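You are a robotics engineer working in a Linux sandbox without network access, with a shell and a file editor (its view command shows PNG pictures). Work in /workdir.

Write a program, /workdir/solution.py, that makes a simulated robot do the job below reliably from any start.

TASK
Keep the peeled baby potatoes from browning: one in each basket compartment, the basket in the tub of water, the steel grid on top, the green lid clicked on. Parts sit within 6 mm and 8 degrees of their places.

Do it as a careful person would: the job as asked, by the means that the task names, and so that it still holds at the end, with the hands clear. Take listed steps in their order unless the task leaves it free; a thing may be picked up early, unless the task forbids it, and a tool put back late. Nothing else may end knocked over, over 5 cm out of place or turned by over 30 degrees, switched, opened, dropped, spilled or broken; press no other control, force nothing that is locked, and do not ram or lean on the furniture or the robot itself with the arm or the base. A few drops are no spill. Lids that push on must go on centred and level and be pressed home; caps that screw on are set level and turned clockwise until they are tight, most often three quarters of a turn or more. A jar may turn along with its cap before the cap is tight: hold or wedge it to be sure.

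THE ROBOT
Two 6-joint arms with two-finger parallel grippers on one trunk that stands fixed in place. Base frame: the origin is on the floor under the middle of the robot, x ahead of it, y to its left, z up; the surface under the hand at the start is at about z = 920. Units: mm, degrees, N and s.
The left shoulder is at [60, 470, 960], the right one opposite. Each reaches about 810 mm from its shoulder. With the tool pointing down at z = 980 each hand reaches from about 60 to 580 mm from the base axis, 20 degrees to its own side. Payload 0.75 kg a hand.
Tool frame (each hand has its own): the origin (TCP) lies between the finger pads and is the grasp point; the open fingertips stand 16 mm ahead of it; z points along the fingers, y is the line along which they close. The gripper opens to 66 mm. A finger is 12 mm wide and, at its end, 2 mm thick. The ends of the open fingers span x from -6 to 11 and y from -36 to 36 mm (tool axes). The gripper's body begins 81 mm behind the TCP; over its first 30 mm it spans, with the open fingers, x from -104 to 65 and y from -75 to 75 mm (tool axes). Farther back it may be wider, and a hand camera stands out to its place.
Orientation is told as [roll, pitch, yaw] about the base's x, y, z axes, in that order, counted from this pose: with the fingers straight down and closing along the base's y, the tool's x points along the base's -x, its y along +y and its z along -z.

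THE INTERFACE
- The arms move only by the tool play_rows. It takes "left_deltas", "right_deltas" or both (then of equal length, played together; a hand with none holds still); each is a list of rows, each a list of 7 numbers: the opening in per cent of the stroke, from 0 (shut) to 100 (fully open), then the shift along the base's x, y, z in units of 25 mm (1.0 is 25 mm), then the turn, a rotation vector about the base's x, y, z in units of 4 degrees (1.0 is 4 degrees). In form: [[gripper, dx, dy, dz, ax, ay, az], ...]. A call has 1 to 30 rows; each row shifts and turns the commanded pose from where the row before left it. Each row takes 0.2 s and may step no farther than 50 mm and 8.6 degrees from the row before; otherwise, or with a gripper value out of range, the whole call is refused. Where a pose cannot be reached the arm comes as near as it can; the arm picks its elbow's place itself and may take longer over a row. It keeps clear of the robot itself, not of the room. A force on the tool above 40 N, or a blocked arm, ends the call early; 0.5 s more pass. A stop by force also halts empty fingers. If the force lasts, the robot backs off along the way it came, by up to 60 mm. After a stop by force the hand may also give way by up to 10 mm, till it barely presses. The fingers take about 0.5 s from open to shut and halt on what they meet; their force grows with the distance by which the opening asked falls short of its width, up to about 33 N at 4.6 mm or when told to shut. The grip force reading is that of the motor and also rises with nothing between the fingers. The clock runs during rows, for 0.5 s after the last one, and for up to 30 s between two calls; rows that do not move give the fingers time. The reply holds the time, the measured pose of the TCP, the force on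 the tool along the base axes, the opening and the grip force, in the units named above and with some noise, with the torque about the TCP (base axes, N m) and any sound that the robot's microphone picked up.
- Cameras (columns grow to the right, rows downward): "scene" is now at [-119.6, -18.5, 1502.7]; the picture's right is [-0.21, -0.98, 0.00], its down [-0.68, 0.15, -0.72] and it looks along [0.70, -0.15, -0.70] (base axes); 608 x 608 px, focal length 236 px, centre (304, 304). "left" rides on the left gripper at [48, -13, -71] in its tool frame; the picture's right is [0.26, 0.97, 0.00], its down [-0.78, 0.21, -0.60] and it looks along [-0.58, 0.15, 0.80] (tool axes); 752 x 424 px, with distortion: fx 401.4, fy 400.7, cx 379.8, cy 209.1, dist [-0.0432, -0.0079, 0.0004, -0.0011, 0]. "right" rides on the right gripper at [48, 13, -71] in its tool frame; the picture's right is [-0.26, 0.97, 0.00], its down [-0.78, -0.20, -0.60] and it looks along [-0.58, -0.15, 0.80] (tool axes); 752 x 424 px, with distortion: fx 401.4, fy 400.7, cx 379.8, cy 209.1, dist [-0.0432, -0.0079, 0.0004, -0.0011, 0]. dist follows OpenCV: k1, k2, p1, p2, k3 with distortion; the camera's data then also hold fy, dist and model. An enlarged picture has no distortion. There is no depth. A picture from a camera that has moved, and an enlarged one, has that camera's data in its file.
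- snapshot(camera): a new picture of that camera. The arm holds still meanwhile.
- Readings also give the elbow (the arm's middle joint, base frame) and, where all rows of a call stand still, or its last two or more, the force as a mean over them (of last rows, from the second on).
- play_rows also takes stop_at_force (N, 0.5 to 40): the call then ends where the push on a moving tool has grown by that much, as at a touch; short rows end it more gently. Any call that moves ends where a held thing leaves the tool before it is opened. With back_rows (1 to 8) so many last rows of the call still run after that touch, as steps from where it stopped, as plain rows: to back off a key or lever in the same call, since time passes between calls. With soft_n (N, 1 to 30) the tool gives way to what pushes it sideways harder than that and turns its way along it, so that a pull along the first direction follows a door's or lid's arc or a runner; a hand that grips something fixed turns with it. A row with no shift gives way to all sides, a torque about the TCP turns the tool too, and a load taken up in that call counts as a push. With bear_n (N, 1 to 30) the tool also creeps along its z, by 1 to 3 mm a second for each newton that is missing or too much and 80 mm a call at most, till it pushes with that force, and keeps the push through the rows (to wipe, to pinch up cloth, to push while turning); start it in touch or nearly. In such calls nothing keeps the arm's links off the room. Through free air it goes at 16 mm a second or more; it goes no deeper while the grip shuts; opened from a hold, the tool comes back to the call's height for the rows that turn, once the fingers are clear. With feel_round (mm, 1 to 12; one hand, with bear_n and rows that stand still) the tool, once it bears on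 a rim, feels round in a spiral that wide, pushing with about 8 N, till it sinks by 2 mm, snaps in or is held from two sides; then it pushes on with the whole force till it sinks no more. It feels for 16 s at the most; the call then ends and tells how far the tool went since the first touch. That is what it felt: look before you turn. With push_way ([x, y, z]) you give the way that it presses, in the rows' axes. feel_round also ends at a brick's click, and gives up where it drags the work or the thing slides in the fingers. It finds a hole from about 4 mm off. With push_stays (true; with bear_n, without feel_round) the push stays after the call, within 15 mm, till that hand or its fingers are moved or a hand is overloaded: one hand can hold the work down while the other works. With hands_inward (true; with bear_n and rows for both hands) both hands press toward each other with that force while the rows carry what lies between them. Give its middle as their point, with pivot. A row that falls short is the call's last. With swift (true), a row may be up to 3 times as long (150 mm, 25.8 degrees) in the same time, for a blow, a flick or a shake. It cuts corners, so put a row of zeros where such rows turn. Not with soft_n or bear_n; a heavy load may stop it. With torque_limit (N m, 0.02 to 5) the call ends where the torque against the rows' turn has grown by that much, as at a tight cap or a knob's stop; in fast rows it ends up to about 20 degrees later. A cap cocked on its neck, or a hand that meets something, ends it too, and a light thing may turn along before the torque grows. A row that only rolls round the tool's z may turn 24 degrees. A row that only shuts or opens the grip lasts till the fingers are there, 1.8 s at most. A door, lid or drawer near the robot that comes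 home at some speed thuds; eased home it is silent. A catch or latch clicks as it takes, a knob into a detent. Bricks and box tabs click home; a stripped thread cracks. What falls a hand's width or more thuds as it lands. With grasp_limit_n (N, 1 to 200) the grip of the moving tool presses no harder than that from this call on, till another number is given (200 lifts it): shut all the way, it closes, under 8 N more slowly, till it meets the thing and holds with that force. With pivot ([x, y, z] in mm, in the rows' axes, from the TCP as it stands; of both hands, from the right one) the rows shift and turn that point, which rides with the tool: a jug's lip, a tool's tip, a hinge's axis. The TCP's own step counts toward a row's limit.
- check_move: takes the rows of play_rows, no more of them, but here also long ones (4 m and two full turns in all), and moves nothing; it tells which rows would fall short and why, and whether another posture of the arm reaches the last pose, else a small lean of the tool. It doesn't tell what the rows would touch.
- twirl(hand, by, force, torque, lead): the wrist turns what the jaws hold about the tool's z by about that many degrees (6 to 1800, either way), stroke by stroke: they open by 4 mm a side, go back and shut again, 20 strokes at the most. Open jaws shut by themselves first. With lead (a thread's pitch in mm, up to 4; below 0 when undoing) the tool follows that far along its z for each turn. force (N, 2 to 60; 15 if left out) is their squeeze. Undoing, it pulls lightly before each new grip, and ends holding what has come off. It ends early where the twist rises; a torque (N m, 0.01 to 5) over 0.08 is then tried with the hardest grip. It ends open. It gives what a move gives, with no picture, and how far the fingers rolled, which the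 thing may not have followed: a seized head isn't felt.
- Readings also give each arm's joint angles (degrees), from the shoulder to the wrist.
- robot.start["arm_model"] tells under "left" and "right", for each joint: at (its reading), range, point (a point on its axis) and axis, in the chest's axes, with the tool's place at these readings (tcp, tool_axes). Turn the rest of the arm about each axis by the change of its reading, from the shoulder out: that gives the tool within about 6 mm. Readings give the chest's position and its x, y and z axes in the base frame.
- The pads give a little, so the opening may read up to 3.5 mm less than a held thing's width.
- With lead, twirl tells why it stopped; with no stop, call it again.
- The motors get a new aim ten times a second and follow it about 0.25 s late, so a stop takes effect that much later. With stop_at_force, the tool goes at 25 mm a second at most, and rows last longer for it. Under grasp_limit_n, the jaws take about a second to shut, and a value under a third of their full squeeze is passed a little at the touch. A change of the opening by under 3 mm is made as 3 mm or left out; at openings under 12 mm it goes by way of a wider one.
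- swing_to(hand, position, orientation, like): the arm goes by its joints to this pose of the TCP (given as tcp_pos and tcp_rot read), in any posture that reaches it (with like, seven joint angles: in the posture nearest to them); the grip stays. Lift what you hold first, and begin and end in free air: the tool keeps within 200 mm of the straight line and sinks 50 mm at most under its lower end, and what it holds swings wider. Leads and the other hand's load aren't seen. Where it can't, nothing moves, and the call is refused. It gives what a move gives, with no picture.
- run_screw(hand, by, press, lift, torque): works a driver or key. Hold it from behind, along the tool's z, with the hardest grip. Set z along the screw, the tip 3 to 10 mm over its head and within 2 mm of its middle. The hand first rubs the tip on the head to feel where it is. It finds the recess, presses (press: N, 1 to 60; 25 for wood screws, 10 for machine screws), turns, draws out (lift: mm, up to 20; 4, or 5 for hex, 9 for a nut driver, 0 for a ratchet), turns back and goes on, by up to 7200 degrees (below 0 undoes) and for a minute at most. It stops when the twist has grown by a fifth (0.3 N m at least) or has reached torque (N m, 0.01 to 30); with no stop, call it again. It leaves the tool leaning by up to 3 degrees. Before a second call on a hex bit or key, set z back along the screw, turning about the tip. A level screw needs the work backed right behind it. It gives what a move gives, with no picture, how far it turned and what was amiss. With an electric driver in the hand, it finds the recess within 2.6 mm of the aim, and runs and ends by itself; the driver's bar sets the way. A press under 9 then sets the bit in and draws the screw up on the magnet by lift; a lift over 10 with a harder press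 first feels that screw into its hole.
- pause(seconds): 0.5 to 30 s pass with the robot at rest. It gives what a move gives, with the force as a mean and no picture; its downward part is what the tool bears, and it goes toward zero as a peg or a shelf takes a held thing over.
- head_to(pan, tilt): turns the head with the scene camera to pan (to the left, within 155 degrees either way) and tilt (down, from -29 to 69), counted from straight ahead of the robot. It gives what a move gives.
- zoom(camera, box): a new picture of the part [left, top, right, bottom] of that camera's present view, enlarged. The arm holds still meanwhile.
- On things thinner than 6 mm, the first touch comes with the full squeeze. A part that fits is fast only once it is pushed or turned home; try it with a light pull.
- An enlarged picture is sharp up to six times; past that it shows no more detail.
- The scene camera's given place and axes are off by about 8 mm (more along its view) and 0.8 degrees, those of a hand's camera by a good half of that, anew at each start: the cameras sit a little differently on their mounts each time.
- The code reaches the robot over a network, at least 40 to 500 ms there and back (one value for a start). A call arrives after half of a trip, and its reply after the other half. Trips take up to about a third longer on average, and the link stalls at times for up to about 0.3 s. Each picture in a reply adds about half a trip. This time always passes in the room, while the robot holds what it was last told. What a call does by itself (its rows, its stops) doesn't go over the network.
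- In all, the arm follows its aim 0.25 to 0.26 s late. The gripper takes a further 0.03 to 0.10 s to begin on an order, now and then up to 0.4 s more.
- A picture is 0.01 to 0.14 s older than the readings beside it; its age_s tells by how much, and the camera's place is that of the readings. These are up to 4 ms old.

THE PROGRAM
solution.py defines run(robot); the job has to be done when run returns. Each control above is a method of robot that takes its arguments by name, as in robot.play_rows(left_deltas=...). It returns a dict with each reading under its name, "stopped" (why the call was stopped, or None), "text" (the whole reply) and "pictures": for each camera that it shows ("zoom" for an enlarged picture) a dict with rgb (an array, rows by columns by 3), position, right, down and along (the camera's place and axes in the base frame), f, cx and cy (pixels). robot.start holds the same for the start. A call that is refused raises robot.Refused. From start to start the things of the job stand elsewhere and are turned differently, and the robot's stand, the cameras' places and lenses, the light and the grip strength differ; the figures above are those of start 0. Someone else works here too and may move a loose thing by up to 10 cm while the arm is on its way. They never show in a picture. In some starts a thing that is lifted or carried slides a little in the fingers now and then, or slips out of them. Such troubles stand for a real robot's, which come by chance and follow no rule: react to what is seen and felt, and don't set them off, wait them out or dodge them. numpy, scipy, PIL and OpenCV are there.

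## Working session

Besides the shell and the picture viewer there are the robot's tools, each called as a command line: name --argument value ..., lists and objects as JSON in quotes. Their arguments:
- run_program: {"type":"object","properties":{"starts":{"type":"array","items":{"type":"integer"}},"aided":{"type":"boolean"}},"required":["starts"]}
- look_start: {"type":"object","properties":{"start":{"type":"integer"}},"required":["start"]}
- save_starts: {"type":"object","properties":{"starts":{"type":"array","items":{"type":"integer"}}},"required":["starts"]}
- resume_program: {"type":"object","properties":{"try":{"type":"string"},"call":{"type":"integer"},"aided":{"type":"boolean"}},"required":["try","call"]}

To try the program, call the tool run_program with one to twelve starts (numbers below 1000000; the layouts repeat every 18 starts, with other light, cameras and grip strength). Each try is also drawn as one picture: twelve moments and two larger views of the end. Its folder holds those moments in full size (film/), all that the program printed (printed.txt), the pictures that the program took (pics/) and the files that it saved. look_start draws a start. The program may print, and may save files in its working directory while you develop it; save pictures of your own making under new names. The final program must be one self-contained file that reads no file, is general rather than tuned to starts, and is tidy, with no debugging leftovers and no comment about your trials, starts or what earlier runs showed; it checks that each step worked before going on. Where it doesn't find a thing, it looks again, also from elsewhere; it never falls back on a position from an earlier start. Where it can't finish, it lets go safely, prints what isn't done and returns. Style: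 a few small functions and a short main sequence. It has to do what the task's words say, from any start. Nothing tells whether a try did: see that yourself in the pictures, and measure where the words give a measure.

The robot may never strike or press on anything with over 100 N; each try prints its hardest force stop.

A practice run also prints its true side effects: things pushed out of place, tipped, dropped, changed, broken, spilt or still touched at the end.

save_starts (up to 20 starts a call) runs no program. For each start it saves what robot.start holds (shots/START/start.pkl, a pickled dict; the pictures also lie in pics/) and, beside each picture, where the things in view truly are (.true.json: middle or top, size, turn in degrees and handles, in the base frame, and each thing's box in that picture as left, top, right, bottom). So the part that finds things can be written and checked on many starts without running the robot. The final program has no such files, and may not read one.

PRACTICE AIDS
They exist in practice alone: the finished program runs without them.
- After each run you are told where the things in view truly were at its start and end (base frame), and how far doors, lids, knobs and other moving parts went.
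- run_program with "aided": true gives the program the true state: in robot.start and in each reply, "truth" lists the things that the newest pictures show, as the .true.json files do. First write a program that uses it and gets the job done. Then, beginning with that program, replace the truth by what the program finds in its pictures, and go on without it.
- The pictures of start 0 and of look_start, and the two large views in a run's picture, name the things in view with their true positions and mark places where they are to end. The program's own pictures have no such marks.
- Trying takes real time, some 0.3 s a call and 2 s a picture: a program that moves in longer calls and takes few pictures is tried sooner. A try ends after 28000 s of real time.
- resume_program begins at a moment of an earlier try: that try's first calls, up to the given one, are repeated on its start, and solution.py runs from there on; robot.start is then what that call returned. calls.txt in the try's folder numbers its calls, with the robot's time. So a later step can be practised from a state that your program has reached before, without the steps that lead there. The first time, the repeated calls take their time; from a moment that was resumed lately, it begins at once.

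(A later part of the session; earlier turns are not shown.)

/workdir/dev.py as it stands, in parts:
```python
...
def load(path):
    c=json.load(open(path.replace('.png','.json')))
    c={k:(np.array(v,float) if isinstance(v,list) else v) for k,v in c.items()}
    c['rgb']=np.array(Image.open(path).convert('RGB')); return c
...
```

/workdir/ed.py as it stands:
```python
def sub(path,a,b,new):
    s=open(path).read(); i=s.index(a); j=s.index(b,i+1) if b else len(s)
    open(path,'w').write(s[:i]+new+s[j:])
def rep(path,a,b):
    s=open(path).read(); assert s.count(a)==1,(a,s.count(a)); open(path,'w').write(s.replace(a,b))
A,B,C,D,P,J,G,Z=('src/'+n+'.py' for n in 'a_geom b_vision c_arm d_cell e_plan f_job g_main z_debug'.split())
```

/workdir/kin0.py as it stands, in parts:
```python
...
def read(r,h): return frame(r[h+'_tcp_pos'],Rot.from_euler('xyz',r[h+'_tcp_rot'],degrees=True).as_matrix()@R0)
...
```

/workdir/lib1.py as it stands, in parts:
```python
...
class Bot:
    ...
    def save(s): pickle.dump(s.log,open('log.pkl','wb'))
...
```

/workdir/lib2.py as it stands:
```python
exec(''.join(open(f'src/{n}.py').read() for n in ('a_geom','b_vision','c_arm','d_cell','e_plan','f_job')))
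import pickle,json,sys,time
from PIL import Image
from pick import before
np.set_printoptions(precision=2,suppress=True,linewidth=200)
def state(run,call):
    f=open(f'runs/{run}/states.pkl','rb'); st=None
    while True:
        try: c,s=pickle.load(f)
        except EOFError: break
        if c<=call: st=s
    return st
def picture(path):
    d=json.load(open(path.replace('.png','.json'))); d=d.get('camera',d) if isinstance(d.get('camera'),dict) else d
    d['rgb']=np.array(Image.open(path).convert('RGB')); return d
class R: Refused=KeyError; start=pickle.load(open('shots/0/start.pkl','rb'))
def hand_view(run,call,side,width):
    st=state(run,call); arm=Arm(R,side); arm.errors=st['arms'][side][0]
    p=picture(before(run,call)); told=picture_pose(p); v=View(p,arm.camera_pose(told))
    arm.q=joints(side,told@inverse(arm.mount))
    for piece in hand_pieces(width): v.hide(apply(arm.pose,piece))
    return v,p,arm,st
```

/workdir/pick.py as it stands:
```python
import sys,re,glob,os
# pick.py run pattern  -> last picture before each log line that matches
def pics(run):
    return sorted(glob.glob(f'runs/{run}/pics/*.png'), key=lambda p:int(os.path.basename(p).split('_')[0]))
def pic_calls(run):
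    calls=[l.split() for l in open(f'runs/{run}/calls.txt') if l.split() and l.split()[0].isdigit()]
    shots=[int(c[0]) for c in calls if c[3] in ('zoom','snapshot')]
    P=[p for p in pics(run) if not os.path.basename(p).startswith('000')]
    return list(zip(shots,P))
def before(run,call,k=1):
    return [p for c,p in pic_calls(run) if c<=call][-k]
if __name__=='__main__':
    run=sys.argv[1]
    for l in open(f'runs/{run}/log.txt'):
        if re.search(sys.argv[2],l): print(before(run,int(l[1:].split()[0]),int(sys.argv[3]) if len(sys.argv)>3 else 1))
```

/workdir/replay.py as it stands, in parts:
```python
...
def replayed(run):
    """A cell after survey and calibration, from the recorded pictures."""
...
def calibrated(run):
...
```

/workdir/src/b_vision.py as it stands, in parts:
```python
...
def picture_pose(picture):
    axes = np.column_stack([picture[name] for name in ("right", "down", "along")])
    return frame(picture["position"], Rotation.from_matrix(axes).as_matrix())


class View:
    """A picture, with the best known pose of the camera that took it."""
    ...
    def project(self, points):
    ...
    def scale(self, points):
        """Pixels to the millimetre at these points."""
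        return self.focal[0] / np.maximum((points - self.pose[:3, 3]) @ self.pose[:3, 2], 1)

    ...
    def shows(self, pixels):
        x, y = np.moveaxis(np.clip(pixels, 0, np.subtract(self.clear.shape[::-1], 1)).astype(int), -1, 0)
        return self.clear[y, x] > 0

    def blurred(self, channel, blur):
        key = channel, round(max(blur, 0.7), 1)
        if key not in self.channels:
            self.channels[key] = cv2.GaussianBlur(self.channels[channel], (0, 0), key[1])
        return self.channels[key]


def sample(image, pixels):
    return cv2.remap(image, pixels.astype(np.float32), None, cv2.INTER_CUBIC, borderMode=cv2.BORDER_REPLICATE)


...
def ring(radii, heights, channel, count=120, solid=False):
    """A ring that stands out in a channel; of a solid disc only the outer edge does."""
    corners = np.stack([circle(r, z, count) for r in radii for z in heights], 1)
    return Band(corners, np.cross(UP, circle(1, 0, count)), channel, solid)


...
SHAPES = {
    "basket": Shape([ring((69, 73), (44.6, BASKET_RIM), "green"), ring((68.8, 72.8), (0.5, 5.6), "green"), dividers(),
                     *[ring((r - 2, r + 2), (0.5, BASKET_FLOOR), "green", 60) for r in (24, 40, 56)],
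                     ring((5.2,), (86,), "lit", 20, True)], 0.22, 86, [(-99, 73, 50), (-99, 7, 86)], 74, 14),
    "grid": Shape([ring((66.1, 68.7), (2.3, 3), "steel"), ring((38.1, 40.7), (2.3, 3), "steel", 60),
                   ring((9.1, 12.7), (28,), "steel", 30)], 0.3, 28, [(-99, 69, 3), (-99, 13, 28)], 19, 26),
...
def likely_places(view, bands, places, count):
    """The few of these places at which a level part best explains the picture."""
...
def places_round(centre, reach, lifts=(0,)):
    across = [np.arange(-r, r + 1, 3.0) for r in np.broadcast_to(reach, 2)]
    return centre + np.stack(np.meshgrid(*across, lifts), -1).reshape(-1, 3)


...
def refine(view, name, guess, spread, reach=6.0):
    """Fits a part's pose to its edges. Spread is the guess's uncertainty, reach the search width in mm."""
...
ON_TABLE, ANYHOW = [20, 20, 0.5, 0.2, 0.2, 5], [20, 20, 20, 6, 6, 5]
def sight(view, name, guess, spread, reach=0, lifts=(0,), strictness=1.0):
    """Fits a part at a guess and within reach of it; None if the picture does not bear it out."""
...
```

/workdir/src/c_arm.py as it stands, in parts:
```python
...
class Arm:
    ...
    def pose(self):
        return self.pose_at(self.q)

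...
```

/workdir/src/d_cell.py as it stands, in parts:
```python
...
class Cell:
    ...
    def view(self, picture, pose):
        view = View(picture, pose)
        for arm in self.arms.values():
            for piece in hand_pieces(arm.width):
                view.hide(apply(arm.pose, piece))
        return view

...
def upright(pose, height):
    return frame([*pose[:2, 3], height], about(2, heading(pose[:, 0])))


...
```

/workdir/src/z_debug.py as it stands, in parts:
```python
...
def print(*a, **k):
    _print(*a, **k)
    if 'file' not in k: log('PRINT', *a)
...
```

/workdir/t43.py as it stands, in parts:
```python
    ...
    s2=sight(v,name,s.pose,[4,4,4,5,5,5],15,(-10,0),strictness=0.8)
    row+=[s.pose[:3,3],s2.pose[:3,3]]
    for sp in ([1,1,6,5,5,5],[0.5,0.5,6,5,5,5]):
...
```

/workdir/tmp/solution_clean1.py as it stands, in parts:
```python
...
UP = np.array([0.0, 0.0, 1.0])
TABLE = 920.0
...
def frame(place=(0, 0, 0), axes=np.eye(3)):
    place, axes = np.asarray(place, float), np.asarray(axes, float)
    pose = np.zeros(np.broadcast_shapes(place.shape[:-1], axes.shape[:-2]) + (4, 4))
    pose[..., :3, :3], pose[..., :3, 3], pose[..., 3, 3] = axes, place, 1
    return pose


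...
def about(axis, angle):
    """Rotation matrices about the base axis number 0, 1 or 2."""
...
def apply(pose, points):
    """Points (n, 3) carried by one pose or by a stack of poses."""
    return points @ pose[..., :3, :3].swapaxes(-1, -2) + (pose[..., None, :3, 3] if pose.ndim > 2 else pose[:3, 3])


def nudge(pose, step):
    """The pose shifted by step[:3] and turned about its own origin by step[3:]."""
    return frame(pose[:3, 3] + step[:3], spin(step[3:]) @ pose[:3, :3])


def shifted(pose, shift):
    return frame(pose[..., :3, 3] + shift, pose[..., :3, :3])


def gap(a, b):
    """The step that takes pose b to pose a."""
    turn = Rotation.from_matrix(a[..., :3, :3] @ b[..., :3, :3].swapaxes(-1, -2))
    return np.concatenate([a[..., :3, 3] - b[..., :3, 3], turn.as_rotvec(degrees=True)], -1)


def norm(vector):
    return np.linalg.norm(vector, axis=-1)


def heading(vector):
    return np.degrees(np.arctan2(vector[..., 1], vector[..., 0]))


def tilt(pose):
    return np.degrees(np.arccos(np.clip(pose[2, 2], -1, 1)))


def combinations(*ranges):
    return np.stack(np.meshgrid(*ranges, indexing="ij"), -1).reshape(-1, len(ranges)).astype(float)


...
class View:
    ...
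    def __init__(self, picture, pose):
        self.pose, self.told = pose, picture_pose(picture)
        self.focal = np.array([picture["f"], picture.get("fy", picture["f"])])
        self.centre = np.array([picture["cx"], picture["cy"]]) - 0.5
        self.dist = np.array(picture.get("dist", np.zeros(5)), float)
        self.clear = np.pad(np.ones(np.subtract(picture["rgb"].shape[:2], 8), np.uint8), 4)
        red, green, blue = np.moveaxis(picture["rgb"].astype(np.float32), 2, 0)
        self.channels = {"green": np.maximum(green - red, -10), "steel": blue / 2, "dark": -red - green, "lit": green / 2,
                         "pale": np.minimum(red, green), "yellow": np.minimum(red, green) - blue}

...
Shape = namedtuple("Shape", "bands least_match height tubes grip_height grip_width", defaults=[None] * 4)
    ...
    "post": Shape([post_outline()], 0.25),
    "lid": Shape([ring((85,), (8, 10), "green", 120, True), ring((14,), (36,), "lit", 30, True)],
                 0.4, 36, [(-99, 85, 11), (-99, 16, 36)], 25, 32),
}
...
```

```bash
cd /workdir && cat > t50.py <<'E'
# cache: for clean-build runs, the surveyed cell and the last picture
from replay import *
out={}
for r in sorted(glob.glob('runs/0[12][790]_*')):
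    run=r[5:]
    if run[:3] not in ('017','019','020'): continue
    cell,pc=replayed(run); last=[p for c,p in pc.items() if 'zoom' in p][-1]
    out[run]=dict(parts=cell.parts,scene=cell.scene_error,last=last,pc=pc)
pickle.dump(out,open('tmp/cells.pkl','wb'))
E
time python3 t50.py
cat > t51.py <<'E'
from replay import *
import lib2
D=pickle.load(open('tmp/cells.pkl','rb')); rng=np.random.default_rng(0)
def V(d,gain,mode):
    p=picture(d['last']); p['rgb']=np.clip(p['rgb']*gain,0,255).astype(np.uint8); v=View(p,d['scene']@picture_pose(p))
    r,g,b=np.moveaxis(p['rgb'].astype(np.float32),2,0)
    if mode==1: v.channels['green']=np.maximum(np.maximum(g-r,-10),np.minimum(3*(g-232),50))
    if mode==2: v.channels['green']=np.maximum(np.maximum(g-r,-10),np.minimum(3*(g-232),2*(g-b)).clip(None,50))
    if mode==3: v.channels['green']=np.maximum(g-r,-10)+np.clip(g-235,0,20)*2
    return v
for gain in (0.55,1,1.25,1.5):
  for mode in (0,1,2,3):
    E=[];M=[]
    for run,d in D.items():
        seat=upright(d['parts']['tub'],1013); ref=sight(V(d,1,0),'lid',seat,ANYHOW).pose
        v=V(d,gain,mode); rng=np.random.default_rng(1)
        for k in range(3):
            ray=ref[:3,3]-v.pose[:3,3]; ray/=norm(ray)
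            g=nudge(ref,np.r_[ray*(k-1)*10+rng.normal(size=3)*3,rng.normal(size=2)*2,0]); s=refine(v,'lid',g,ANYHOW)
            E.append(np.r_[norm(gap(s.pose,ref)[:3]),tilt(s.pose)]); M.append(s.match)
    E=np.array(E); print(gain,mode,'bad',(E[:,0]>4).sum(),'of',len(E),'median',np.median(E,0),'p90',np.percentile(E,90,0),'match',np.percentile(M,[0,10,50]))
E
time python3 t51.py
```

```text
0.55 0 bad 2 of 108 median [0.32 0.07] p90 [0.56 0.17] match [0.4  0.7  0.78]
0.55 1 bad 2 of 108 median [0.32 0.07] p90 [0.56 0.17] match [0.4  0.7  0.78]
0.55 2 bad 2 of 108 median [0.32 0.07] p90 [0.56 0.17] match [0.4  0.7  0.78]
0.55 3 bad 2 of 108 median [0.32 0.07] p90 [0.56 0.17] match [0.4  0.7  0.78]
1 0 bad 2 of 108 median [0.03 0.07] p90 [0.09 0.15] match [0.42 0.73 0.81]
1 1 bad 0 of 108 median [0.03 0.07] p90 [0.12 0.15] match [0.42 0.75 0.81]
1 2 bad 0 of 108 median [0.03 0.07] p90 [0.11 0.15] match [0.42 0.75 0.81]
1 3 bad 0 of 108 median [0.03 0.08] p90 [0.27 0.16] match [0.41 0.75 0.81]
1.25 0 bad 8 of 108 median [0.12 0.12] p90 [1.5  0.26] match [0.45 0.61 0.78]
1.25 1 bad 3 of 108 median [0.16 0.1 ] p90 [0.82 0.2 ] match [0.58 0.73 0.78]
1.25 2 bad 4 of 108 median [0.16 0.11] p90 [0.84 0.21] match [0.47 0.72 0.78]
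1.25 3 bad 0 of 108 median [0.4 0.1] p90 [1.06 0.19] match [0.43 0.71 0.78]
1.5 0 bad 16 of 108 median [0.84 0.19] p90 [6.23 0.67] match [0.41 0.52 0.68]
1.5 1 bad 3 of 108 median [0.61 0.14] p90 [2.21 0.25] match [0.58 0.67 0.71]
1.5 2 bad 7 of 108 median [0.62 0.16] p90 [2.29 0.31] match [0.44 0.62 0.71]
1.5 3 bad 6 of 108 median [0.76 0.14] p90 [2.41 0.26] match [0.44 0.65 0.7 ]
real	2m20.480s
user	2m25.775s
sys	0m4.736s

real	0m47.617s
user	0m46.731s
sys	0m1.044s
```

```bash
cd /workdir && cat > t52.py <<'E'
exec(open('t51.py').read().split('for gain')[0])
rows=[]
for run,d in D.items():
    seat=upright(d['parts']['tub'],1013); v=V(d,1,1); s=refine(v,'lid',seat,ANYHOW); s=refine(v,'lid',s.pose,ANYHOW)
    rows.append((s.match,run,gap(s.pose,seat)[:5],d['last'],s))
rows.sort(key=lambda r:r[0])
for r in rows: print(round(r[0],2),*r[1:4])
from PIL import ImageDraw
M=Image.new('RGB',(1216,608))
for k,r in enumerate(rows[:2]):
    im=Image.open(r[3]).convert('RGB'); dr=ImageDraw.Draw(im); s=r[4]
    for b in SHAPES['lid'].bands:
        for x,y in s.view.project(apply(s.pose,b.corners.mean(1)))[::2]+.5: dr.ellipse([x-1,y-1,x+1,y+1],fill='red')
    M.paste(im,(608*k,0))
M.save('tmp/m.png')
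E
python3 t52.py
```

```text
0.43 019_start4009 [ 6.64 -2.   -3.38  1.08  1.05] runs/019_start4009/pics/475_zoom.png
0.72 017_start210 [ 1.43  0.24  0.83  0.01 -0.09] runs/017_start210/pics/544_zoom.png
0.72 020_start97032 [ 0.57  0.05 -0.04  0.04 -0.11] runs/020_start97032/pics/550_zoom.png
0.74 020_start119012 [ 1.7   0.5   0.61  0.01 -0.15] runs/020_start119012/pics/485_zoom.png
0.77 019_start10020 [ 1.74  0.05 -0.76 -0.01 -0.05] runs/019_start10020/pics/564_zoom.png
0.78 019_start5018 [ 0.82  0.05 -0.15  0.   -0.08] runs/019_start5018/pics/535_zoom.png
0.78 017_start202 [ 0.93 -0.02 -0.24 -0.01 -0.11] runs/017_start202/pics/532_zoom.png
0.79 020_start64019 [-0.15 -0.33  1.32  0.03  0.04] runs/020_start64019/pics/455_zoom.png
0.8 017_start209 [0.25 0.42 1.35 0.01 0.  ] runs/017_start209/pics/513_zoom.png
0.8 019_start6010 [-0.03  0.03  0.33  0.03  0.05] runs/019_start6010/pics/524_zoom.png
0.8 019_start1016 [ 0.17 -0.09  0.54  0.    0.07] runs/019_start1016/pics/463_zoom.png
0.8 020_start20012 [ 0.18  0.04  0.16 -0.06 -0.02] runs/020_start20012/pics/436_zoom.png
0.81 019_start7024 [ 2.22  0.18 -0.85  0.06 -0.09] runs/019_start7024/pics/489_zoom.png
0.81 020_start141035 [ 0.56 -0.02  0.15  0.03 -0.02] runs/020_start141035/pics/443_zoom.png
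0.81 017_start205 [-0.74  2.59  1.24 -0.01 -0.02] runs/017_start205/pics/452_zoom.png
0.81 020_start130027 [ 0.3  -0.01  0.19 -0.01  0.02] runs/020_start130027/pics/497_zoom.png
0.81 019_start9017 [-0.01  0.04  0.21  0.01  0.01] runs/019_start9017/pics/503_zoom.png
0.81 017_start204 [0.02 0.04 0.69 0.05 0.17] runs/017_start204/pics/440_zoom.png
0.82 020_start86026 [ 0.15  0.    1.28 -0.01 -0.07] runs/020_start86026/pics/486_zoom.png
0.82 019_start3016 [ 1.08  0.12 -0.25  0.06 -0.06] runs/019_start3016/pics/427_zoom.png
0.82 017_start203 [ 0.23  0.32  1.35  0.03 -0.03] runs/017_start203/pics/423_zoom.png
0.82 017_start215 [-0.17  0.73 -0.24  0.02  0.04] runs/017_start215/pics/511_zoom.png
0.82 019_start12023 [-0.51  0.42  0.18  0.03  0.05] runs/019_start12023/pics/497_zoom.png
0.82 020_start75021 [ 0.83 -0.32  0.89  0.03  0.08] runs/020_start75021/pics/611_zoom.png
0.83 017_start200 [ 0.71 -0.08 -0.22 -0.   -0.04] runs/017_start200/pics/491_zoom.png
0.83 020_start31001 [ 0.67  0.05 -0.03 -0.05  0.03] runs/020_start31001/pics/452_zoom.png
0.83 020_start42012 [ 0.39 -0.05  0.41  0.01  0.12] runs/020_start42012/pics/477_zoom.png
0.84 019_start11019 [-0.28  1.22 -0.09  0.04 -0.02] runs/019_start11019/pics/430_zoom.png
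0.84 019_start2007 [0.52 0.02 0.18 0.02 0.01] runs/019_start2007/pics/477_zoom.png
0.84 017_start199 [ 0.05 -0.01  0.67  0.02  0.11] runs/017_start199/pics/556_zoom.png
0.84 017_start198 [ 0.16 -0.08  0.57  0.02  0.16] runs/017_start198/pics/449_zoom.png
0.85 017_start201 [ 1.07  0.02 -0.05  0.05  0.05] runs/017_start201/pics/422_zoom.png
0.86 020_start53016 [-0.14  0.1   0.6   0.01  0.11] runs/020_start53016/pics/469_zoom.png
0.87 020_start108001 [ 0.08 -0.12  0.28  0.04  0.09] runs/020_start108001/pics/533_zoom.png
0.89 019_start8011 [-0.02 -0.15  0.31 -0.02  0.08] runs/019_start8011/pics/509_zoom.png
0.89 017_start213 [ 0.49 -0.05  0.23 -0.    0.07] runs/017_start213/pics/531_zoom.png
```

View /workdir/tmp/m.png

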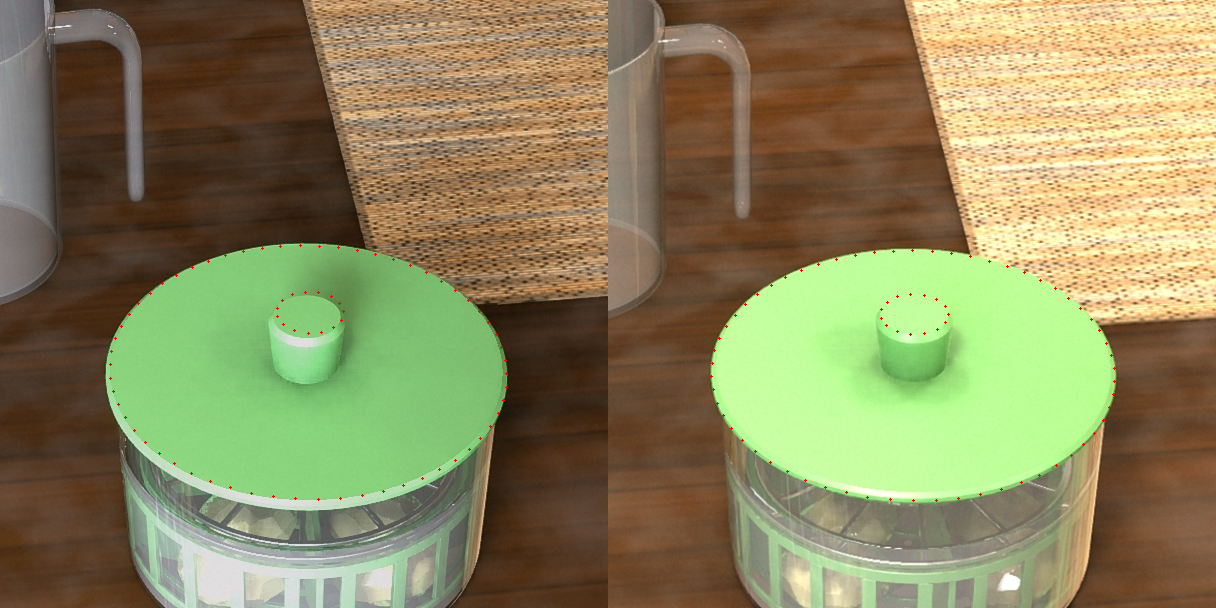

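```bash
cd /workdir && cat > t53.py <<'E'
from replay import *
D=pickle.load(open('tmp/cells.pkl','rb'))
MODES={'old':lambda r,g,b:np.maximum(g-r,-10),
 'g-r/2':lambda r,g,b:g-r/2,
 'g-.6r':lambda r,g,b:g-.6*r,
 'g-r/3':lambda r,g,b:(g-r/3)*0.75,
 'clip25+g/2':lambda r,g,b:np.clip(g-r,-10,25)+g/2,
 'clip20+g/4':lambda r,g,b:np.clip(g-r,-10,20)+g/4,
 'clip15+g/3':lambda r,g,b:np.clip(g-r,-15,15)+g/3,
 'clip10+g/3':lambda r,g,b:np.clip(g-r,-20,10)+g/3,
 'clip0+g/3':lambda r,g,b:np.clip(g-r,-30,0)+g/3,
 }
def V(d,gain,mode,path=None):
    p=picture(path or d['last']); p['rgb']=np.clip(p['rgb']*gain,0,255).astype(np.uint8); v=View(p,d['scene']@picture_pose(p))
    v.channels['green']=MODES[mode](*np.moveaxis(p['rgb'].astype(np.float32),2,0)); return v
if __name__=='__main__':
  refs={}
  for run,d in D.items():
    seat=upright(d['parts']['tub'],1013); refs[run]=refine(V(d,1,'g-r/2'),'lid',seat,ON_TABLE).pose
  for mode in MODES:
    for gain in (0.55,1,1.3):
        E=[];M=[]
        for run,d in D.items():
            ref=refs[run]; v=V(d,gain,mode); rng=np.random.default_rng(1)
            for k in range(3):
                ray=ref[:3,3]-v.pose[:3,3]; ray/=norm(ray)
                g=nudge(ref,np.r_[ray*(k-1)*10+rng.normal(size=3)*2,rng.normal(size=2)*2,0]); s=refine(v,'lid',g,ANYHOW)
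                E.append(np.r_[norm(gap(s.pose,ref)[:3]),tilt(s.pose),gap(s.pose,ref)[:3]]); M.append(s.match)
        E=np.array(E); print(f'{mode:12}',gain,'bad',(E[:,0]>5).sum(),'median',np.median(E,0),'p90',np.percentile(E[:,:2],90,0),'match',np.percentile(M,[0,10,50]))
E
time python3 t53.py
```

```text
old          0.55 bad 4 median [ 0.48  0.07 -0.3   0.03  0.23] p90 [1.58 0.16] match [0.4  0.71 0.78]
old          1 bad 3 median [ 0.43  0.07 -0.07  0.    0.02] p90 [1.31 0.14] match [0.43 0.73 0.81]
old          1.3 bad 6 median [ 0.54  0.12 -0.08  0.04  0.03] p90 [2.59 0.29] match [0.43 0.63 0.75]
g-r/2        0.55 bad 0 median [ 0.45  0.05 -0.33  0.02  0.29] p90 [1.71 0.09] match [0.67 0.71 0.75]
g-r/2        1 bad 0 median [ 0.45  0.05 -0.33  0.03  0.29] p90 [1.71 0.09] match [0.71 0.75 0.79]
g-r/2        1.3 bad 0 median [ 0.55  0.06 -0.4   0.04  0.36] p90 [2.05 0.12] match [0.59 0.71 0.76]
g-.6r        0.55 bad 0 median [ 0.46  0.05 -0.34  0.02  0.29] p90 [1.69 0.1 ] match [0.67 0.72 0.76]
g-.6r        1 bad 0 median [ 0.45  0.05 -0.34  0.02  0.29] p90 [1.71 0.09] match [0.71 0.76 0.8 ]
g-.6r        1.3 bad 0 median [ 0.55  0.06 -0.4   0.05  0.36] p90 [2.06 0.12] match [0.6  0.71 0.77]
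g-r/3        0.55 bad 0 median [ 0.45  0.05 -0.33  0.02  0.29] p90 [1.72 0.09] match [0.65 0.69 0.74]
g-r/3        1 bad 0 median [ 0.45  0.05 -0.32  0.02  0.29] p90 [1.74 0.09] match [0.67 0.73 0.78]
g-r/3        1.3 bad 0 median [ 0.56  0.05 -0.4   0.03  0.37] p90 [1.95 0.1 ] match [0.58 0.7  0.75]
clip25+g/2   0.55 bad 0 median [ 0.84  0.06 -0.63  0.07  0.53] p90 [2.15 0.11] match [0.68 0.74 0.78]
clip25+g/2   1 bad 0 median [ 1.2   0.06 -0.9   0.1   0.75] p90 [2.62 0.1 ] match [0.75 0.78 0.82]
clip25+g/2   1.3 bad 0 median [ 1.28  0.06 -0.96  0.11  0.8 ] p90 [2.65 0.1 ] match [0.59 0.72 0.78]
clip20+g/4   0.55 bad 0 median [ 1.37  0.08 -1.03  0.13  0.84] p90 [2.59 0.15] match [0.7  0.73 0.79]
clip20+g/4   1 bad 0 median [ 1.71  0.07 -1.27  0.16  1.09] p90 [3.19 0.14] match [0.72 0.78 0.82]
clip20+g/4   1.3 bad 0 median [ 1.7   0.07 -1.3   0.17  1.08] p90 [3.25 0.15] match [0.58 0.72 0.78]
clip15+g/3   0.55 bad 0 median [ 1.61  0.08 -1.2   0.15  1.02] p90 [3.21 0.12] match [0.7  0.73 0.8 ]
clip15+g/3   1 bad 0 median [ 1.71  0.05 -1.26  0.16  1.11] p90 [3.3  0.09] match [0.74 0.79 0.82]
clip15+g/3   1.3 bad 0 median [ 1.67  0.05 -1.27  0.15  1.07] p90 [3.13 0.09] match [0.59 0.72 0.78]
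clip10+g/3   0.55 bad 0 median [ 1.86  0.06 -1.34  0.18  1.22] p90 [3.45 0.11] match [0.71 0.74 0.79]
clip10+g/3   1 bad 0 median [ 1.81  0.05 -1.3   0.17  1.18] p90 [3.34 0.09] match [0.72 0.78 0.81]
clip10+g/3   1.3 bad 0 median [ 1.78  0.05 -1.31  0.16  1.15] p90 [3.16 0.09] match [0.58 0.71 0.78]
clip0+g/3    0.55 bad 0 median [ 1.51  0.06 -1.09  0.1   1.04] p90 [3.  0.6] match [0.55 0.67 0.74]
clip0+g/3    1 bad 0 median [ 1.45  0.06 -1.06  0.11  1.  ] p90 [2.93 0.59] match [0.59 0.66 0.79]
clip0+g/3    1.3 bad 0 median [ 1.58  0.05 -1.12  0.14  1.1 ] p90 [2.98 0.09] match [0.6  0.68 0.76]
real	0m51.262s
user	0m50.178s
sys	0m1.260s
```

```bash
cd /workdir && cat > t54.py <<'E'
from replay import *
D=pickle.load(open('tmp/cells.pkl','rb'))
old=SHAPES['lid']
VAR={'old':old.bands,'new':[ring((85,),(8,10),'glossy',120,True),old.bands[1]],
     'both':[ring((85,),(8,10),'green',60,True),ring((85,),(8,10),'glossy',120,True),old.bands[1]]}
def addch(v,p):
    r,g,b=np.moveaxis(p['rgb'].astype(np.float32),2,0); v.channels['glossy']=g-.6*r; return v
def V(d,gain,path=None):
    p=picture(path or d['last']); p['rgb']=np.clip(p['rgb']*gain,0,255).astype(np.uint8); return addch(View(p,d['scene']@picture_pose(p)),p)
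def use(m): SHAPES['lid']=old._replace(bands=VAR[m])
if __name__=='__main__':
  use('new'); refs={run:refine(V(d,1),'lid',upright(d['parts']['tub'],1013),ON_TABLE).pose for run,d in D.items()}
  for mode in VAR:
    use(mode)
    for gain in (0.55,1,1.3):
        E=[];M=[]
        for run,d in D.items():
            ref=refs[run]; v=V(d,gain); rng=np.random.default_rng(1)
            for k in range(3):
                ray=ref[:3,3]-v.pose[:3,3]; ray/=norm(ray)
                g=nudge(ref,np.r_[ray*(k-1)*10+rng.normal(size=3)*2,rng.normal(size=2)*2,0]); s=refine(v,'lid',g,ANYHOW)
                E.append(np.r_[norm(gap(s.pose,ref)[:3]),tilt(s.pose),gap(s.pose,ref)[:3]]); M.append(s.match)
        E=np.array(E); print(f'{mode:12}',gain,'bad',(E[:,0]>5).sum(),'median',np.median(E,0),'p90',np.percentile(E[:,:2],90,0),'match',np.percentile(M,[0,10,50]))
    # false positives: the tub without its lid, and the survey tiles away from the lid
    F=[];T=[];L=[]
    for run,d in D.items():
        zs=[p for c,p in d['pc'].items() if 'zoom' in p]; tub=d['parts']['tub']
        def centred(p,pt):
            j=picture(p); v=View(j,d['scene']@picture_pose(j)); return norm(v.project(pt)-304)<25 and j['f']>900
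        first=[p for p in zs if centred(p,tub[:3,3]+40*UP)]
        for p in (first[0],first[-2]):
            s=sight(V(d,1,p),'lid',upright(tub,1013),ANYHOW,30,np.arange(0,-97,-8),strictness=-9); F.append(s.match)
        p=[p for p in zs if centred(p,d['parts']['lid'][:3,3]+40*UP)][0]
        s=sight(V(d,1,p),'lid',d['parts']['lid'],ANYHOW,30,(0,),strictness=-9); L.append(np.r_[s.match,gap(s.pose,d['parts']['lid'])[:3],tilt(s.pose)])
        places=places_round(np.array([450,-80,TABLE]),(260,620)); sc=[]
        for p in zs[:2]:
            v=V(d,1,p); sc+=likely_places(v,SHAPES['lid'].bands,places[v.shows(v.project(places))],3)
        on=[a for a,pl in sc if norm(pl-d['parts']['lid'][:3,3])<20]; off=[a for a,pl in sc if norm(pl-d['parts']['lid'][:3,3])>60]
        T.append((max(on,default=0),max(off)))
    T=np.array(T); L=np.array(L)
    print('  tub as lid',np.percentile(F,[50,90,100]),' search on/off',T[:,0].min(),T[:,1].max(),(T[:,0]-T[:,1]).min(),' on table',L.mean(0),L.std(0),L[:,0].min())
E
time python3 t54.py
```

```text
old          0.55 bad 4 median [ 0.47  0.07 -0.31  0.02  0.23] p90 [1.58 0.16] match [0.4  0.7  0.78]
old          1 bad 3 median [ 0.39  0.07 -0.08 -0.    0.02] p90 [1.31 0.14] match [0.43 0.73 0.81]
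old          1.3 bad 6 median [ 0.54  0.12 -0.09  0.04  0.02] p90 [2.55 0.29] match [0.44 0.63 0.75]
  tub as lid [0.24 0.32 0.37]  search on/off 10.280030965805054 15.62340497970581 -4.391162157058716  on table [ 0.85  0.19 -0.14 -0.19  0.05] [0.02 0.16 0.12 0.15 0.02] 0.8051022915080107
new          0.55 bad 0 median [ 0.46  0.05 -0.33  0.02  0.29] p90 [1.66 0.1 ] match [0.67 0.73 0.76]
new          1 bad 0 median [ 0.44  0.05 -0.33  0.02  0.29] p90 [1.7  0.09] match [0.71 0.76 0.8 ]
new          1.3 bad 0 median [ 0.56  0.06 -0.41  0.05  0.37] p90 [2.06 0.13] match [0.6  0.71 0.77]
  tub as lid [0.35 0.44 0.58]  search on/off 10.280030965805054 15.738482475280762 -4.563156366348267  on table [ 0.84  0.1  -0.08 -0.05  0.05] [0.02 0.15 0.11 0.16 0.03] 0.8080316991146473
both         0.55 bad 0 median [ 0.44  0.06 -0.32  0.02  0.27] p90 [1.61 0.11] match [0.72 0.76 0.81]
both         1 bad 0 median [ 0.38  0.05 -0.26  0.01  0.21] p90 [1.51 0.1 ] match [0.74 0.78 0.83]
both         1.3 bad 1 median [ 0.47  0.07 -0.32  0.04  0.26] p90 [1.87 0.14] match [0.47 0.72 0.79]
  tub as lid [0.27 0.36 0.67]  search on/off 16.0 16.0 0.0  on table [ 0.87  0.16 -0.12 -0.12  0.05] [0.01 0.15 0.11 0.15 0.03] 0.8422196336204496
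real	6m4.433s
user	6m2.177s
sys	0m10.094s
```

```bash
cd /workdir && cat > t55.py <<'E'
exec(open('t54.py').read().split("if __name__")[0])
out=[]
for run,d in D.items():
    zs=[p for c,p in d['pc'].items() if 'zoom' in p]; tub=d['parts']['tub']
    def centred(p,pt):
        j=json.load(open(p.replace('.png','.json'))); j=j.get('camera',j) if isinstance(j.get('camera'),dict) else j; j['rgb']=np.zeros((9,9,3)); v=View(j,d['scene']@picture_pose(j)); return norm(v.project(pt)-304)<25 and j['f']>900
    first=[p for p in zs if centred(p,tub[:3,3]+40*UP)]
    for p in first[-3:-1]:
        v=V(d,1,p); row=[]
        for m in VAR:
            use(m); a=sight(v,'lid',upright(tub,1013),ANYHOW,30,np.arange(0,-97,-8),strictness=-9); row.append(a.match)
        for m in VAR:
            use(m); b=sight(v,'lid',shifted(upright(tub,TABLE),[30,-8,0]),ANYHOW,24,(-15,0,15),strictness=-9); row.append(b.match)
        out.append((row,p,gap(a.pose,tub)[:3]))
A=np.array([o[0] for o in out]); print(np.percentile(A,[50,90,97,100],0))
for o in sorted(out,key=lambda o:-max(o[0]))[:6]: print(np.array(o[0]),*o[1:])
E
time python3 t55.py
```

```text
[[0.26 0.39 0.32 0.29 0.28 0.27]
 [0.33 0.49 0.38 0.36 0.37 0.35]
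 [0.34 0.55 0.41 0.47 0.39 0.36]
 [0.35 0.58 0.67 0.51 0.41 0.39]]
[0.34 0.31 0.67 0.19 0.31 0.27] runs/020_start75021/pics/488_zoom.png [ -0.36   0.63 119.88]
[0.25 0.58 0.32 0.25 0.4  0.24] runs/019_start11019/pics/366_zoom.png [19.02 -1.66 36.73]
[0.19 0.56 0.26 0.23 0.27 0.26] runs/017_start202/pics/436_zoom.png [23.34 -1.84 29.9 ]
[0.24 0.55 0.33 0.28 0.38 0.23] runs/019_start11019/pics/363_zoom.png [18.44 -1.63 37.18]
[0.22 0.55 0.23 0.21 0.26 0.27] runs/017_start202/pics/442_zoom.png [23.66 -1.78 27.34]
[0.3  0.54 0.36 0.21 0.4  0.36] runs/020_start86026/pics/416_zoom.png [43.25 -4.53 10.94]
real	0m39.304s
user	0m39.228s
sys	0m1.586s
```

```bash
cd /workdir && cp solution.py tmp/solution_clean1.py && cp -r src tmp/src_clean1 && cat > e1.py <<'E'
from ed import *
rep(B,'''        self.channels = {"green": np.maximum(green - red, -10), "steel": blue / 2, "dark": -red - green, "lit": green / 2,
                         "pale": np.minimum(red, green), "yellow": np.minimum(red, green) - blue}''',
'''        self.channels = {"green": np.maximum(green - red, -10), "green or glint": green - 0.6 * red, "lit": green / 2,
                         "steel": blue / 2, "dark": -red - green,
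                         "pale": np.minimum(red, green), "yellow": np.minimum(red, green) - blue}''')
rep(B,'''    "lid": Shape([ring((85,), (8, 10), "green", 120, True), ring((14,), (36,), "lit", 30, True)],
                 0.4, 36, [(-99, 85, 11), (-99, 16, 36)], 25, 32),''',
'''    "lid": Shape([ring((85,), (8, 10), "green", 60, True), ring((85,), (8, 10), "green or glint", 120, True),
                  ring((14,), (36,), "lit", 30, True)], 0.48, 36, [(-99, 85, 11), (-99, 16, 36)], 25, 32),''')
E
python3 e1.py && sed -i 's/^    row+=\[s.pose\[:3,3\],s2.pose\[:3,3\]\]/&; MM.setdefault(name,[]).append(s.match)/; s/^res={}/res={}; MM={}/' t43.py && echo "print({n:np.percentile(m,[0,10,50]) for n,m in MM.items()})" >> t43.py && python3 t43.py | tail -7
cat > t56.py <<'E'
# matches of the lid by the hand camera in the calibration tour, old and new
from replay import *
import lib2,sys
orig=lib2.sight; M=[]
def spy(view,name,*a,**k):
    s=orig(view,name,*a,**{**k,'strictness':-9})
    if name=='lid' and view.clear.shape[1]!=608: M.append(round(s.match,2))
    return s if s.match>k.get('strictness',1)*SHAPES[name].least_match else None
lib2.sight=spy
for run in sys.argv[1:]:
    M.clear()
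    try: calibrated(run)
    except Exception as e: print('ERR',repr(e))
    print(run,M)
E
python3 t56.py 020_start75021 019_start4009 017_start199 017_start210 020_start53016 019_start8011 | grep -v '^left'
```

```text
basket 33 mean [[-0.1, 0.4, 0.5], [0.9, -0.0, -0.3], [0.9, -0.1, -0.3], [0.3, 0.1, 0.1], [0.0, 0.2, 0.4], [0.5, 0.0, -0.1], [0.2, 0.1, 0.2]] 
 rms xy [1.58 1.24 1.27 1.07 1.25 1.07 1.09] max [4.23 3.35 3.29 3.7  3.97 3.55 3.81] z rms [1.96 0.6  0.63 0.44 0.67 0.46 0.54]
grid 34 mean [[0.5, 0.3, 0.5], [-0.6, 0.1, 0.8], [-0.7, 0.2, 1.0], [0.1, 0.0, 0.3], [0.3, -0.0, 0.1], [-0.0, 0.0, 0.4], [0.1, 0.0, 0.3]] 
 rms xy [1.87 1.57 1.68 1.48 1.56 1.42 1.47] max [6.31 5.24 5.19 5.53 5.92 5.52 5.84] z rms [1.71 1.03 1.15 0.74 0.7  0.74 0.66]
lid 34 mean [[-0.4, -0.8, 0.6], [0.4, 0.1, 0.0], [0.4, 0.1, 0.0], [0.0, 0.0, 0.4], [-0.3, -0.5, 0.9], [0.2, 0.0, 0.2], [-0.1, 0.1, 0.4]] 
 rms xy [2.82 1.36 1.37 1.76 2.55 1.4  1.65] max [7.   5.49 5.55 5.77 6.87 5.6  5.89] z rms [2.05 0.41 0.41 1.04 2.13 0.51 0.89]
{'basket': array([0.26, 0.28, 0.31]), 'grid': array([0.37, 0.52, 0.62]), 'lid': array([0.82, 0.86, 0.93])}
right [-0.48 -0.02  0.22  2.17  0.73  1.12 -0.    0.02  0.01 -0.56  0.09  0.05  6.05 -2.71 -1.69 -0.68 -0.16  0.08 -3.24  3.35] 47
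020_start75021 [np.float64(0.78), np.float64(0.86), np.float64(0.81), np.float64(0.82)]
right [ -0.93  -0.17   0.4   -0.58   0.78  -0.11  -0.     0.01  -0.    -0.05   0.32   0.05  -2.23   2.55   3.88  -0.09   0.55  -0.03 -10.41  -1.53] 46
019_start4009 [np.float64(0.86), np.float64(0.89), np.float64(0.84), np.float64(0.9)]
right [ 1.13  0.11 -0.38 -4.98  0.86 -0.85 -0.    0.04  0.12 -0.29  0.33 -0.08 -1.23  2.03  4.05 -0.09 -0.22 -0.05 -1.16  3.21] 46
017_start199 [np.float64(0.86), np.float64(0.85), np.float64(0.86), np.float64(0.92)]
right [ 1.   -0.15  0.78  1.23  0.27 -2.21  0.   -0.01 -0.23  0.27  0.36 -0.01 -1.96 -0.82  5.92 -0.28  0.16 -0.08 11.52 -3.48] 46
017_start210 [np.float64(0.9), np.float64(0.89), np.float64(0.88), np.float64(0.95)]
ERR AssertionError('runs/020_start53016/pics/069_left.png')
020_start53016 [np.float64(0.89), np.float64(0.9), np.float64(0.9), np.float64(0.96)]
right [ 1.68  0.04 -0.62 -4.9   0.88 -1.06 -0.    0.05  0.16  0.03  0.45 -0.02  6.12  3.04 -4.18 -0.35 -0.15 -0.05 -1.85 13.5 ] 46
019_start8011 [np.float64(0.87), np.float64(0.89), np.float64(0.87), np.float64(0.94)]
```

```bash
cd /workdir && ls runs/020_start53016/pics/*.png | head -75 | xargs -n1 basename | tr '\n' ' '; cat runs/020_start53016/printed.txt | head; cat > t57.py <<'E'
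from replay import *
import lib2
la=lib2.look_again; fe=lib2.fit_errors
def spy(cell,name):
    r=la(cell,name); print('  look',name,round(r,2),cell.parts[name][:3,3]); return r
def spy2(cell,arm,s):
    r=fe(cell,arm,s); print('  fit',arm.side,len(s),r); return r
lib2.look_again=spy; lib2.fit_errors=spy2
calibrated('020_start53016')
E
python3 t57.py 2>&1 | tail -40
```

```text
000_left.png 000_right.png 000_scene.png 005_zoom.png 006_zoom.png 007_zoom.png 008_zoom.png 009_zoom.png 011_zoom.png 014_left.png 017_left.png 020_left.png 022_left.png 025_left.png 027_left.png 031_zoom.png 032_zoom.png 033_zoom.png 036_right.png 038_right.png 041_right.png 045_right.png 048_right.png 054_right.png 058_zoom.png 059_zoom.png 060_zoom.png 061_zoom.png 062_zoom.png 063_zoom.png 064_zoom.png 065_zoom.png 069_left.png 086_zoom.png 105_zoom.png 106_zoom.png 107_zoom.png 108_zoom.png 112_left.png 125_zoom.png 144_zoom.png 145_zoom.png 146_zoom.png 147_zoom.png 150_left.png 164_zoom.png 183_zoom.png 184_zoom.png 185_zoom.png 186_zoom.png 189_left.png 202_zoom.png 221_zoom.png 222_zoom.png 223_zoom.png 224_zoom.png 225_zoom.png 226_zoom.png 227_zoom.png 228_zoom.png 230_left.png 256_zoom.png 272_zoom.png 273_zoom.png 274_zoom.png 275_zoom.png 276_zoom.png 279_right.png 303_zoom.png 304_zoom.png 335_zoom.png 336_zoom.png 337_zoom.png 338_zoom.png 339_zoom.png Done: the potatoes are under water, under the grid and the lid.
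  fit left 2 2
  fit left 4 4
  fit left 5 5
  fit left 7 7
  fit left 9 9
  fit left 10 10
  look basket 0.65 [447.1   96.38 920.23]
  look grid 0.04 [477.19 -71.43 920.21]
  look tub 0.41 [ 390.3  -240.49  919.97]
left [ 0.26 -0.24 -0.09 -1.16 -1.45  2.16  0.   -0.    0.04  0.39  0.19 -0.21  3.82 -4.52 -5.04  0.05 -0.19  0.11 -9.66  1.06] 26
  fit right 1 1
  fit right 2 2
  fit right 3 3
  fit right 4 4
  fit right 6 6
  fit right 7 7
  look grid 0.49 [477.62 -71.37 919.99]
Traceback (most recent call last):
  File "/workdir/t57.py", line 9, in <module>
    calibrated('020_start53016')
    ~~~~~~~~~~^^^^^^^^^^^^^^^^^^
  File "/workdir/replay.py", line 26, in calibrated
    a.mount=inverse(frame(axes=np.eye(3)))@a.mount; calibrate(cell,a); print(a.side,a.errors,L[rob.k-1][0])
                                                    ~~~~~~~~~^^^^^^^^
  File "<string>", line 801, in calibrate
  File "/workdir/t57.py", line 5, in spy
    r=la(cell,name); print('  look',name,round(r,2),cell.parts[name][:3,3]); return r
  File "<string>", line 685, in look_again
  File "<string>", line 637, in search_table
  File "<string>", line 638, in <genexpr>
  File "<string>", line 623, in hand_views
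  File "<string>", line 598, in snapshot
  File "/workdir/replay.py", line 20, in snapshot
    p=L[rob.k][1]; rob.k+=1; assert camera in p,p; p=picture(p); a=cell.arms[camera]; a.q=joints(camera,picture_pose(p)@inverse(a.mount)); return {'pictures':{camera:p}}
                                    ^^^^^^^^^^^
AssertionError: runs/020_start53016/pics/069_left.png
```

```bash
cd /workdir && cat > t58.py <<'E'
from replay import *
D=pickle.load(open('tmp/cells.pkl','rb')); d=D['020_start53016']
M=Image.new('RGB',(1216,304))
for k,n in enumerate((58,59,60,61)): M.paste(Image.open(f'runs/020_start53016/pics/0{n}_zoom.png').resize((304,304)),(304*k,0))
M.save('tmp/m.png')
p=picture('runs/020_start53016/pics/059_zoom.png'); v=View(p,d['scene']@picture_pose(p))
s=sight(v,'lid',d['parts']['lid'],ANYHOW,30,(0,),strictness=-9); print(s.match,gap(s.pose,d['parts']['lid']))
print(d['parts']['lid'][:3,3])
E
python3 t58.py
```

```text
0.0 [0. 0. 0. 0. 0. 0.]
[ 379.69 -470.28  919.89]
```

View /workdir/tmp/m.png

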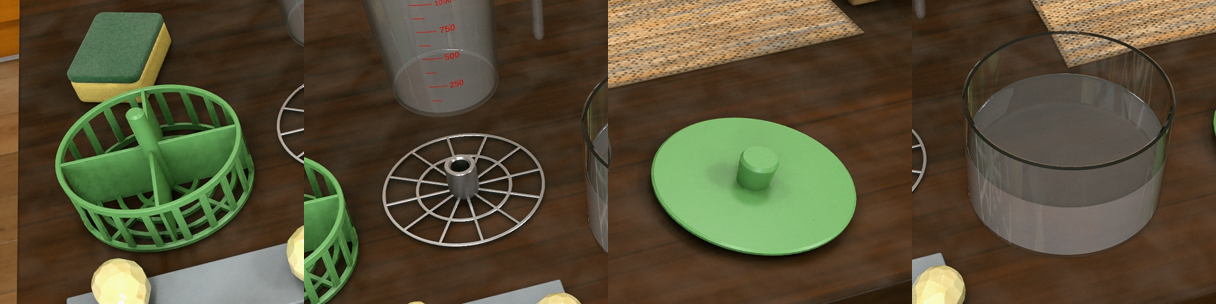

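```bash
cd /workdir && cat > t59.py <<'E'
# margins of find_post / hub_is_on / free_compartments under other exposure
from replay import *
D=pickle.load(open('tmp/cells.pkl','rb'))
def meta(d,p):
    j=json.load(open(p.replace('.png','.json'))); j=j.get('camera',j) if isinstance(j.get('camera'),dict) else j; j['rgb']=np.zeros((9,9,3)); return View(j,d['scene']@picture_pose(j))
def V(d,gain,path):
    p=picture(path); p['rgb']=np.clip(p['rgb']*np.array(gain),0,255).astype(np.uint8); return View(p,d['scene']@picture_pose(p))
def aimed(v,z):
    ray=v.pose[:3,:3]@np.r_[(303.5-v.centre)/v.focal,1]; pt=v.pose[:3,3]+ray*(z-v.pose[2,3])/ray[2]; return pt,304/v.scale(pt)
posts=[];fills=[]
for run,d in D.items():
    zs=[p for c,p in d['pc'].items() if 'zoom' in p]; ms=[meta(d,p) for p in zs]
    for i,(p,v) in enumerate(zip(zs,ms)):
        pt,r=aimed(v,986)
        if norm(pt[:2]-d['parts']['tub'][:2,3])<8 and abs(r-110)<2: posts.append((run,p,np.r_[pt[:2],926]))
        pt,r=aimed(v,950)
        if abs(r-110)<2.5 and norm(pt[:2]-d['parts']['tub'][:2,3])>100: fills.append((run,zs[i-1],p,np.r_[pt[:2],920]))
pickle.dump((posts,fills),open('tmp/roles.pkl','wb')); print(len(posts),len(fills))
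def post(view,seat):
    facing = frame(seat, about(2, heading(seat - view.pose[:3, 3])))
    seen = max((refine(view, "post", shifted(facing, shift), [5, 5, 0.3, 0.2, 0.2], 4)
                for shift in combinations((-4, 0, 4), (-4, 0, 4), (0,))), key=lambda sighting: sighting.match)
    spots = apply(seen.pose, combinations((-6,), (-3, 0, 3), (70, 82))).reshape(3, 2, 3)
    shaft, tip = sample(view.blurred("green", 1), view.project(spots)).mean(0)
    return seen.match,norm(seen.pose[:3,3]-seat),shaft/max(tip,1),tip
if __name__=='__main__':
  G=(1,0.65,1.3); R=np.array([[post(V(D[run],g,p),seat) for g in G] for run,p,seat in posts]); pickle.dump(R,open('tmp/posts.pkl','wb'))
  there=(R[:,0,0]>.25)&(R[:,0,1]<7); hub=there&(R[:,0,2]<.45)
  for k,g in enumerate(G):
    print('gain',g,'absent match max',R[~there,k,0].max(),'present match',np.percentile(R[there,k,0],[0,3,10,50]),'dist max',R[there,k,1].max(),
      'hub ratio max',R[hub,k,2].max(),'bare ratio',np.percentile(R[there&~hub,k,2],[0,3,10,50]),'tip',np.percentile(R[there,k,3],[0,3,10,50]))
  for i in np.argsort(np.where(there,R[:,0,0],9))[:6]: print(posts[i][1],R[i].ravel())
  for i in np.argsort(np.where(there&~hub,R[:,0,2],9))[:4]: print(posts[i][1],R[i].ravel())
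E
time python3 t59.py
```

```text
174 248
gain 1 absent match max 0.0 present match [0.4  0.42 0.45 0.57] dist max 5.407048213652421 hub ratio max 0.082823246717453 bare ratio [0.95 0.96 0.96 0.98] tip [ 9.31 29.74 51.83 66.13]
gain 0.65 absent match max 0.0 present match [0.39 0.43 0.45 0.56] dist max 5.388638343720538 hub ratio max 0.08320815861225128 bare ratio [0.95 0.96 0.96 0.98] tip [ 5.96 19.46 33.62 42.96]
gain 1.3 absent match max 0.002239532017284612 present match [0.34 0.38 0.45 0.56] dist max 6.4091859734499135 hub ratio max 0.11840040236711502 bare ratio [-0.    0.32  0.97  0.99] tip [-0.    4.82 44.65 78.19]
runs/020_start75021/pics/360_zoom.png [ 0.4   0.46  1.74  9.31  0.41  0.54  1.76  5.96  0.36  0.82 -0.    0.  ]
runs/017_start204/pics/368_zoom.png [ 0.4   1.73 -0.13 46.39  0.39  1.73 -0.13 30.13  0.39  1.72 -0.13 60.29]
runs/019_start2007/pics/347_zoom.png [ 0.42  2.54  0.98 69.91  0.44  2.45  0.98 45.35  0.43  2.58  0.98 90.67]
runs/017_start209/pics/398_zoom.png [ 0.42  1.33  0.99 69.1   0.42  1.26  0.99 44.79  0.36  1.22  1.02 88.03]
runs/017_start210/pics/358_zoom.png [ 0.42  3.99  1.   78.74  0.44  4.    1.   51.47  0.53  3.45  1.32 48.06]
runs/020_start42012/pics/385_zoom.png [ 0.43  3.38  0.01 55.24  0.45  3.3   0.01 35.78  0.45  3.38  0.01 71.82]
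runs/019_start11019/pics/302_zoom.png [ 0.56  2.88  0.95 57.34  0.56  2.75  0.95 37.28  0.56  2.77  0.95 74.48]
runs/019_start10020/pics/364_zoom.png [ 0.63  3.09  0.96 70.7   0.62  3.17  0.95 46.05  0.61  2.73  0.97 90.83]
runs/019_start11019/pics/304_zoom.png [ 0.54  2.93  0.96 57.12  0.55  2.87  0.96 37.19  0.58  2.74  0.96 74.21]
runs/020_start31001/pics/312_zoom.png [ 0.51  3.6   0.96 66.58  0.52  3.56  0.96 43.19  0.51  3.61  1.   78.19]
real	0m45.630s
user	0m44.128s
sys	0m1.631s
```

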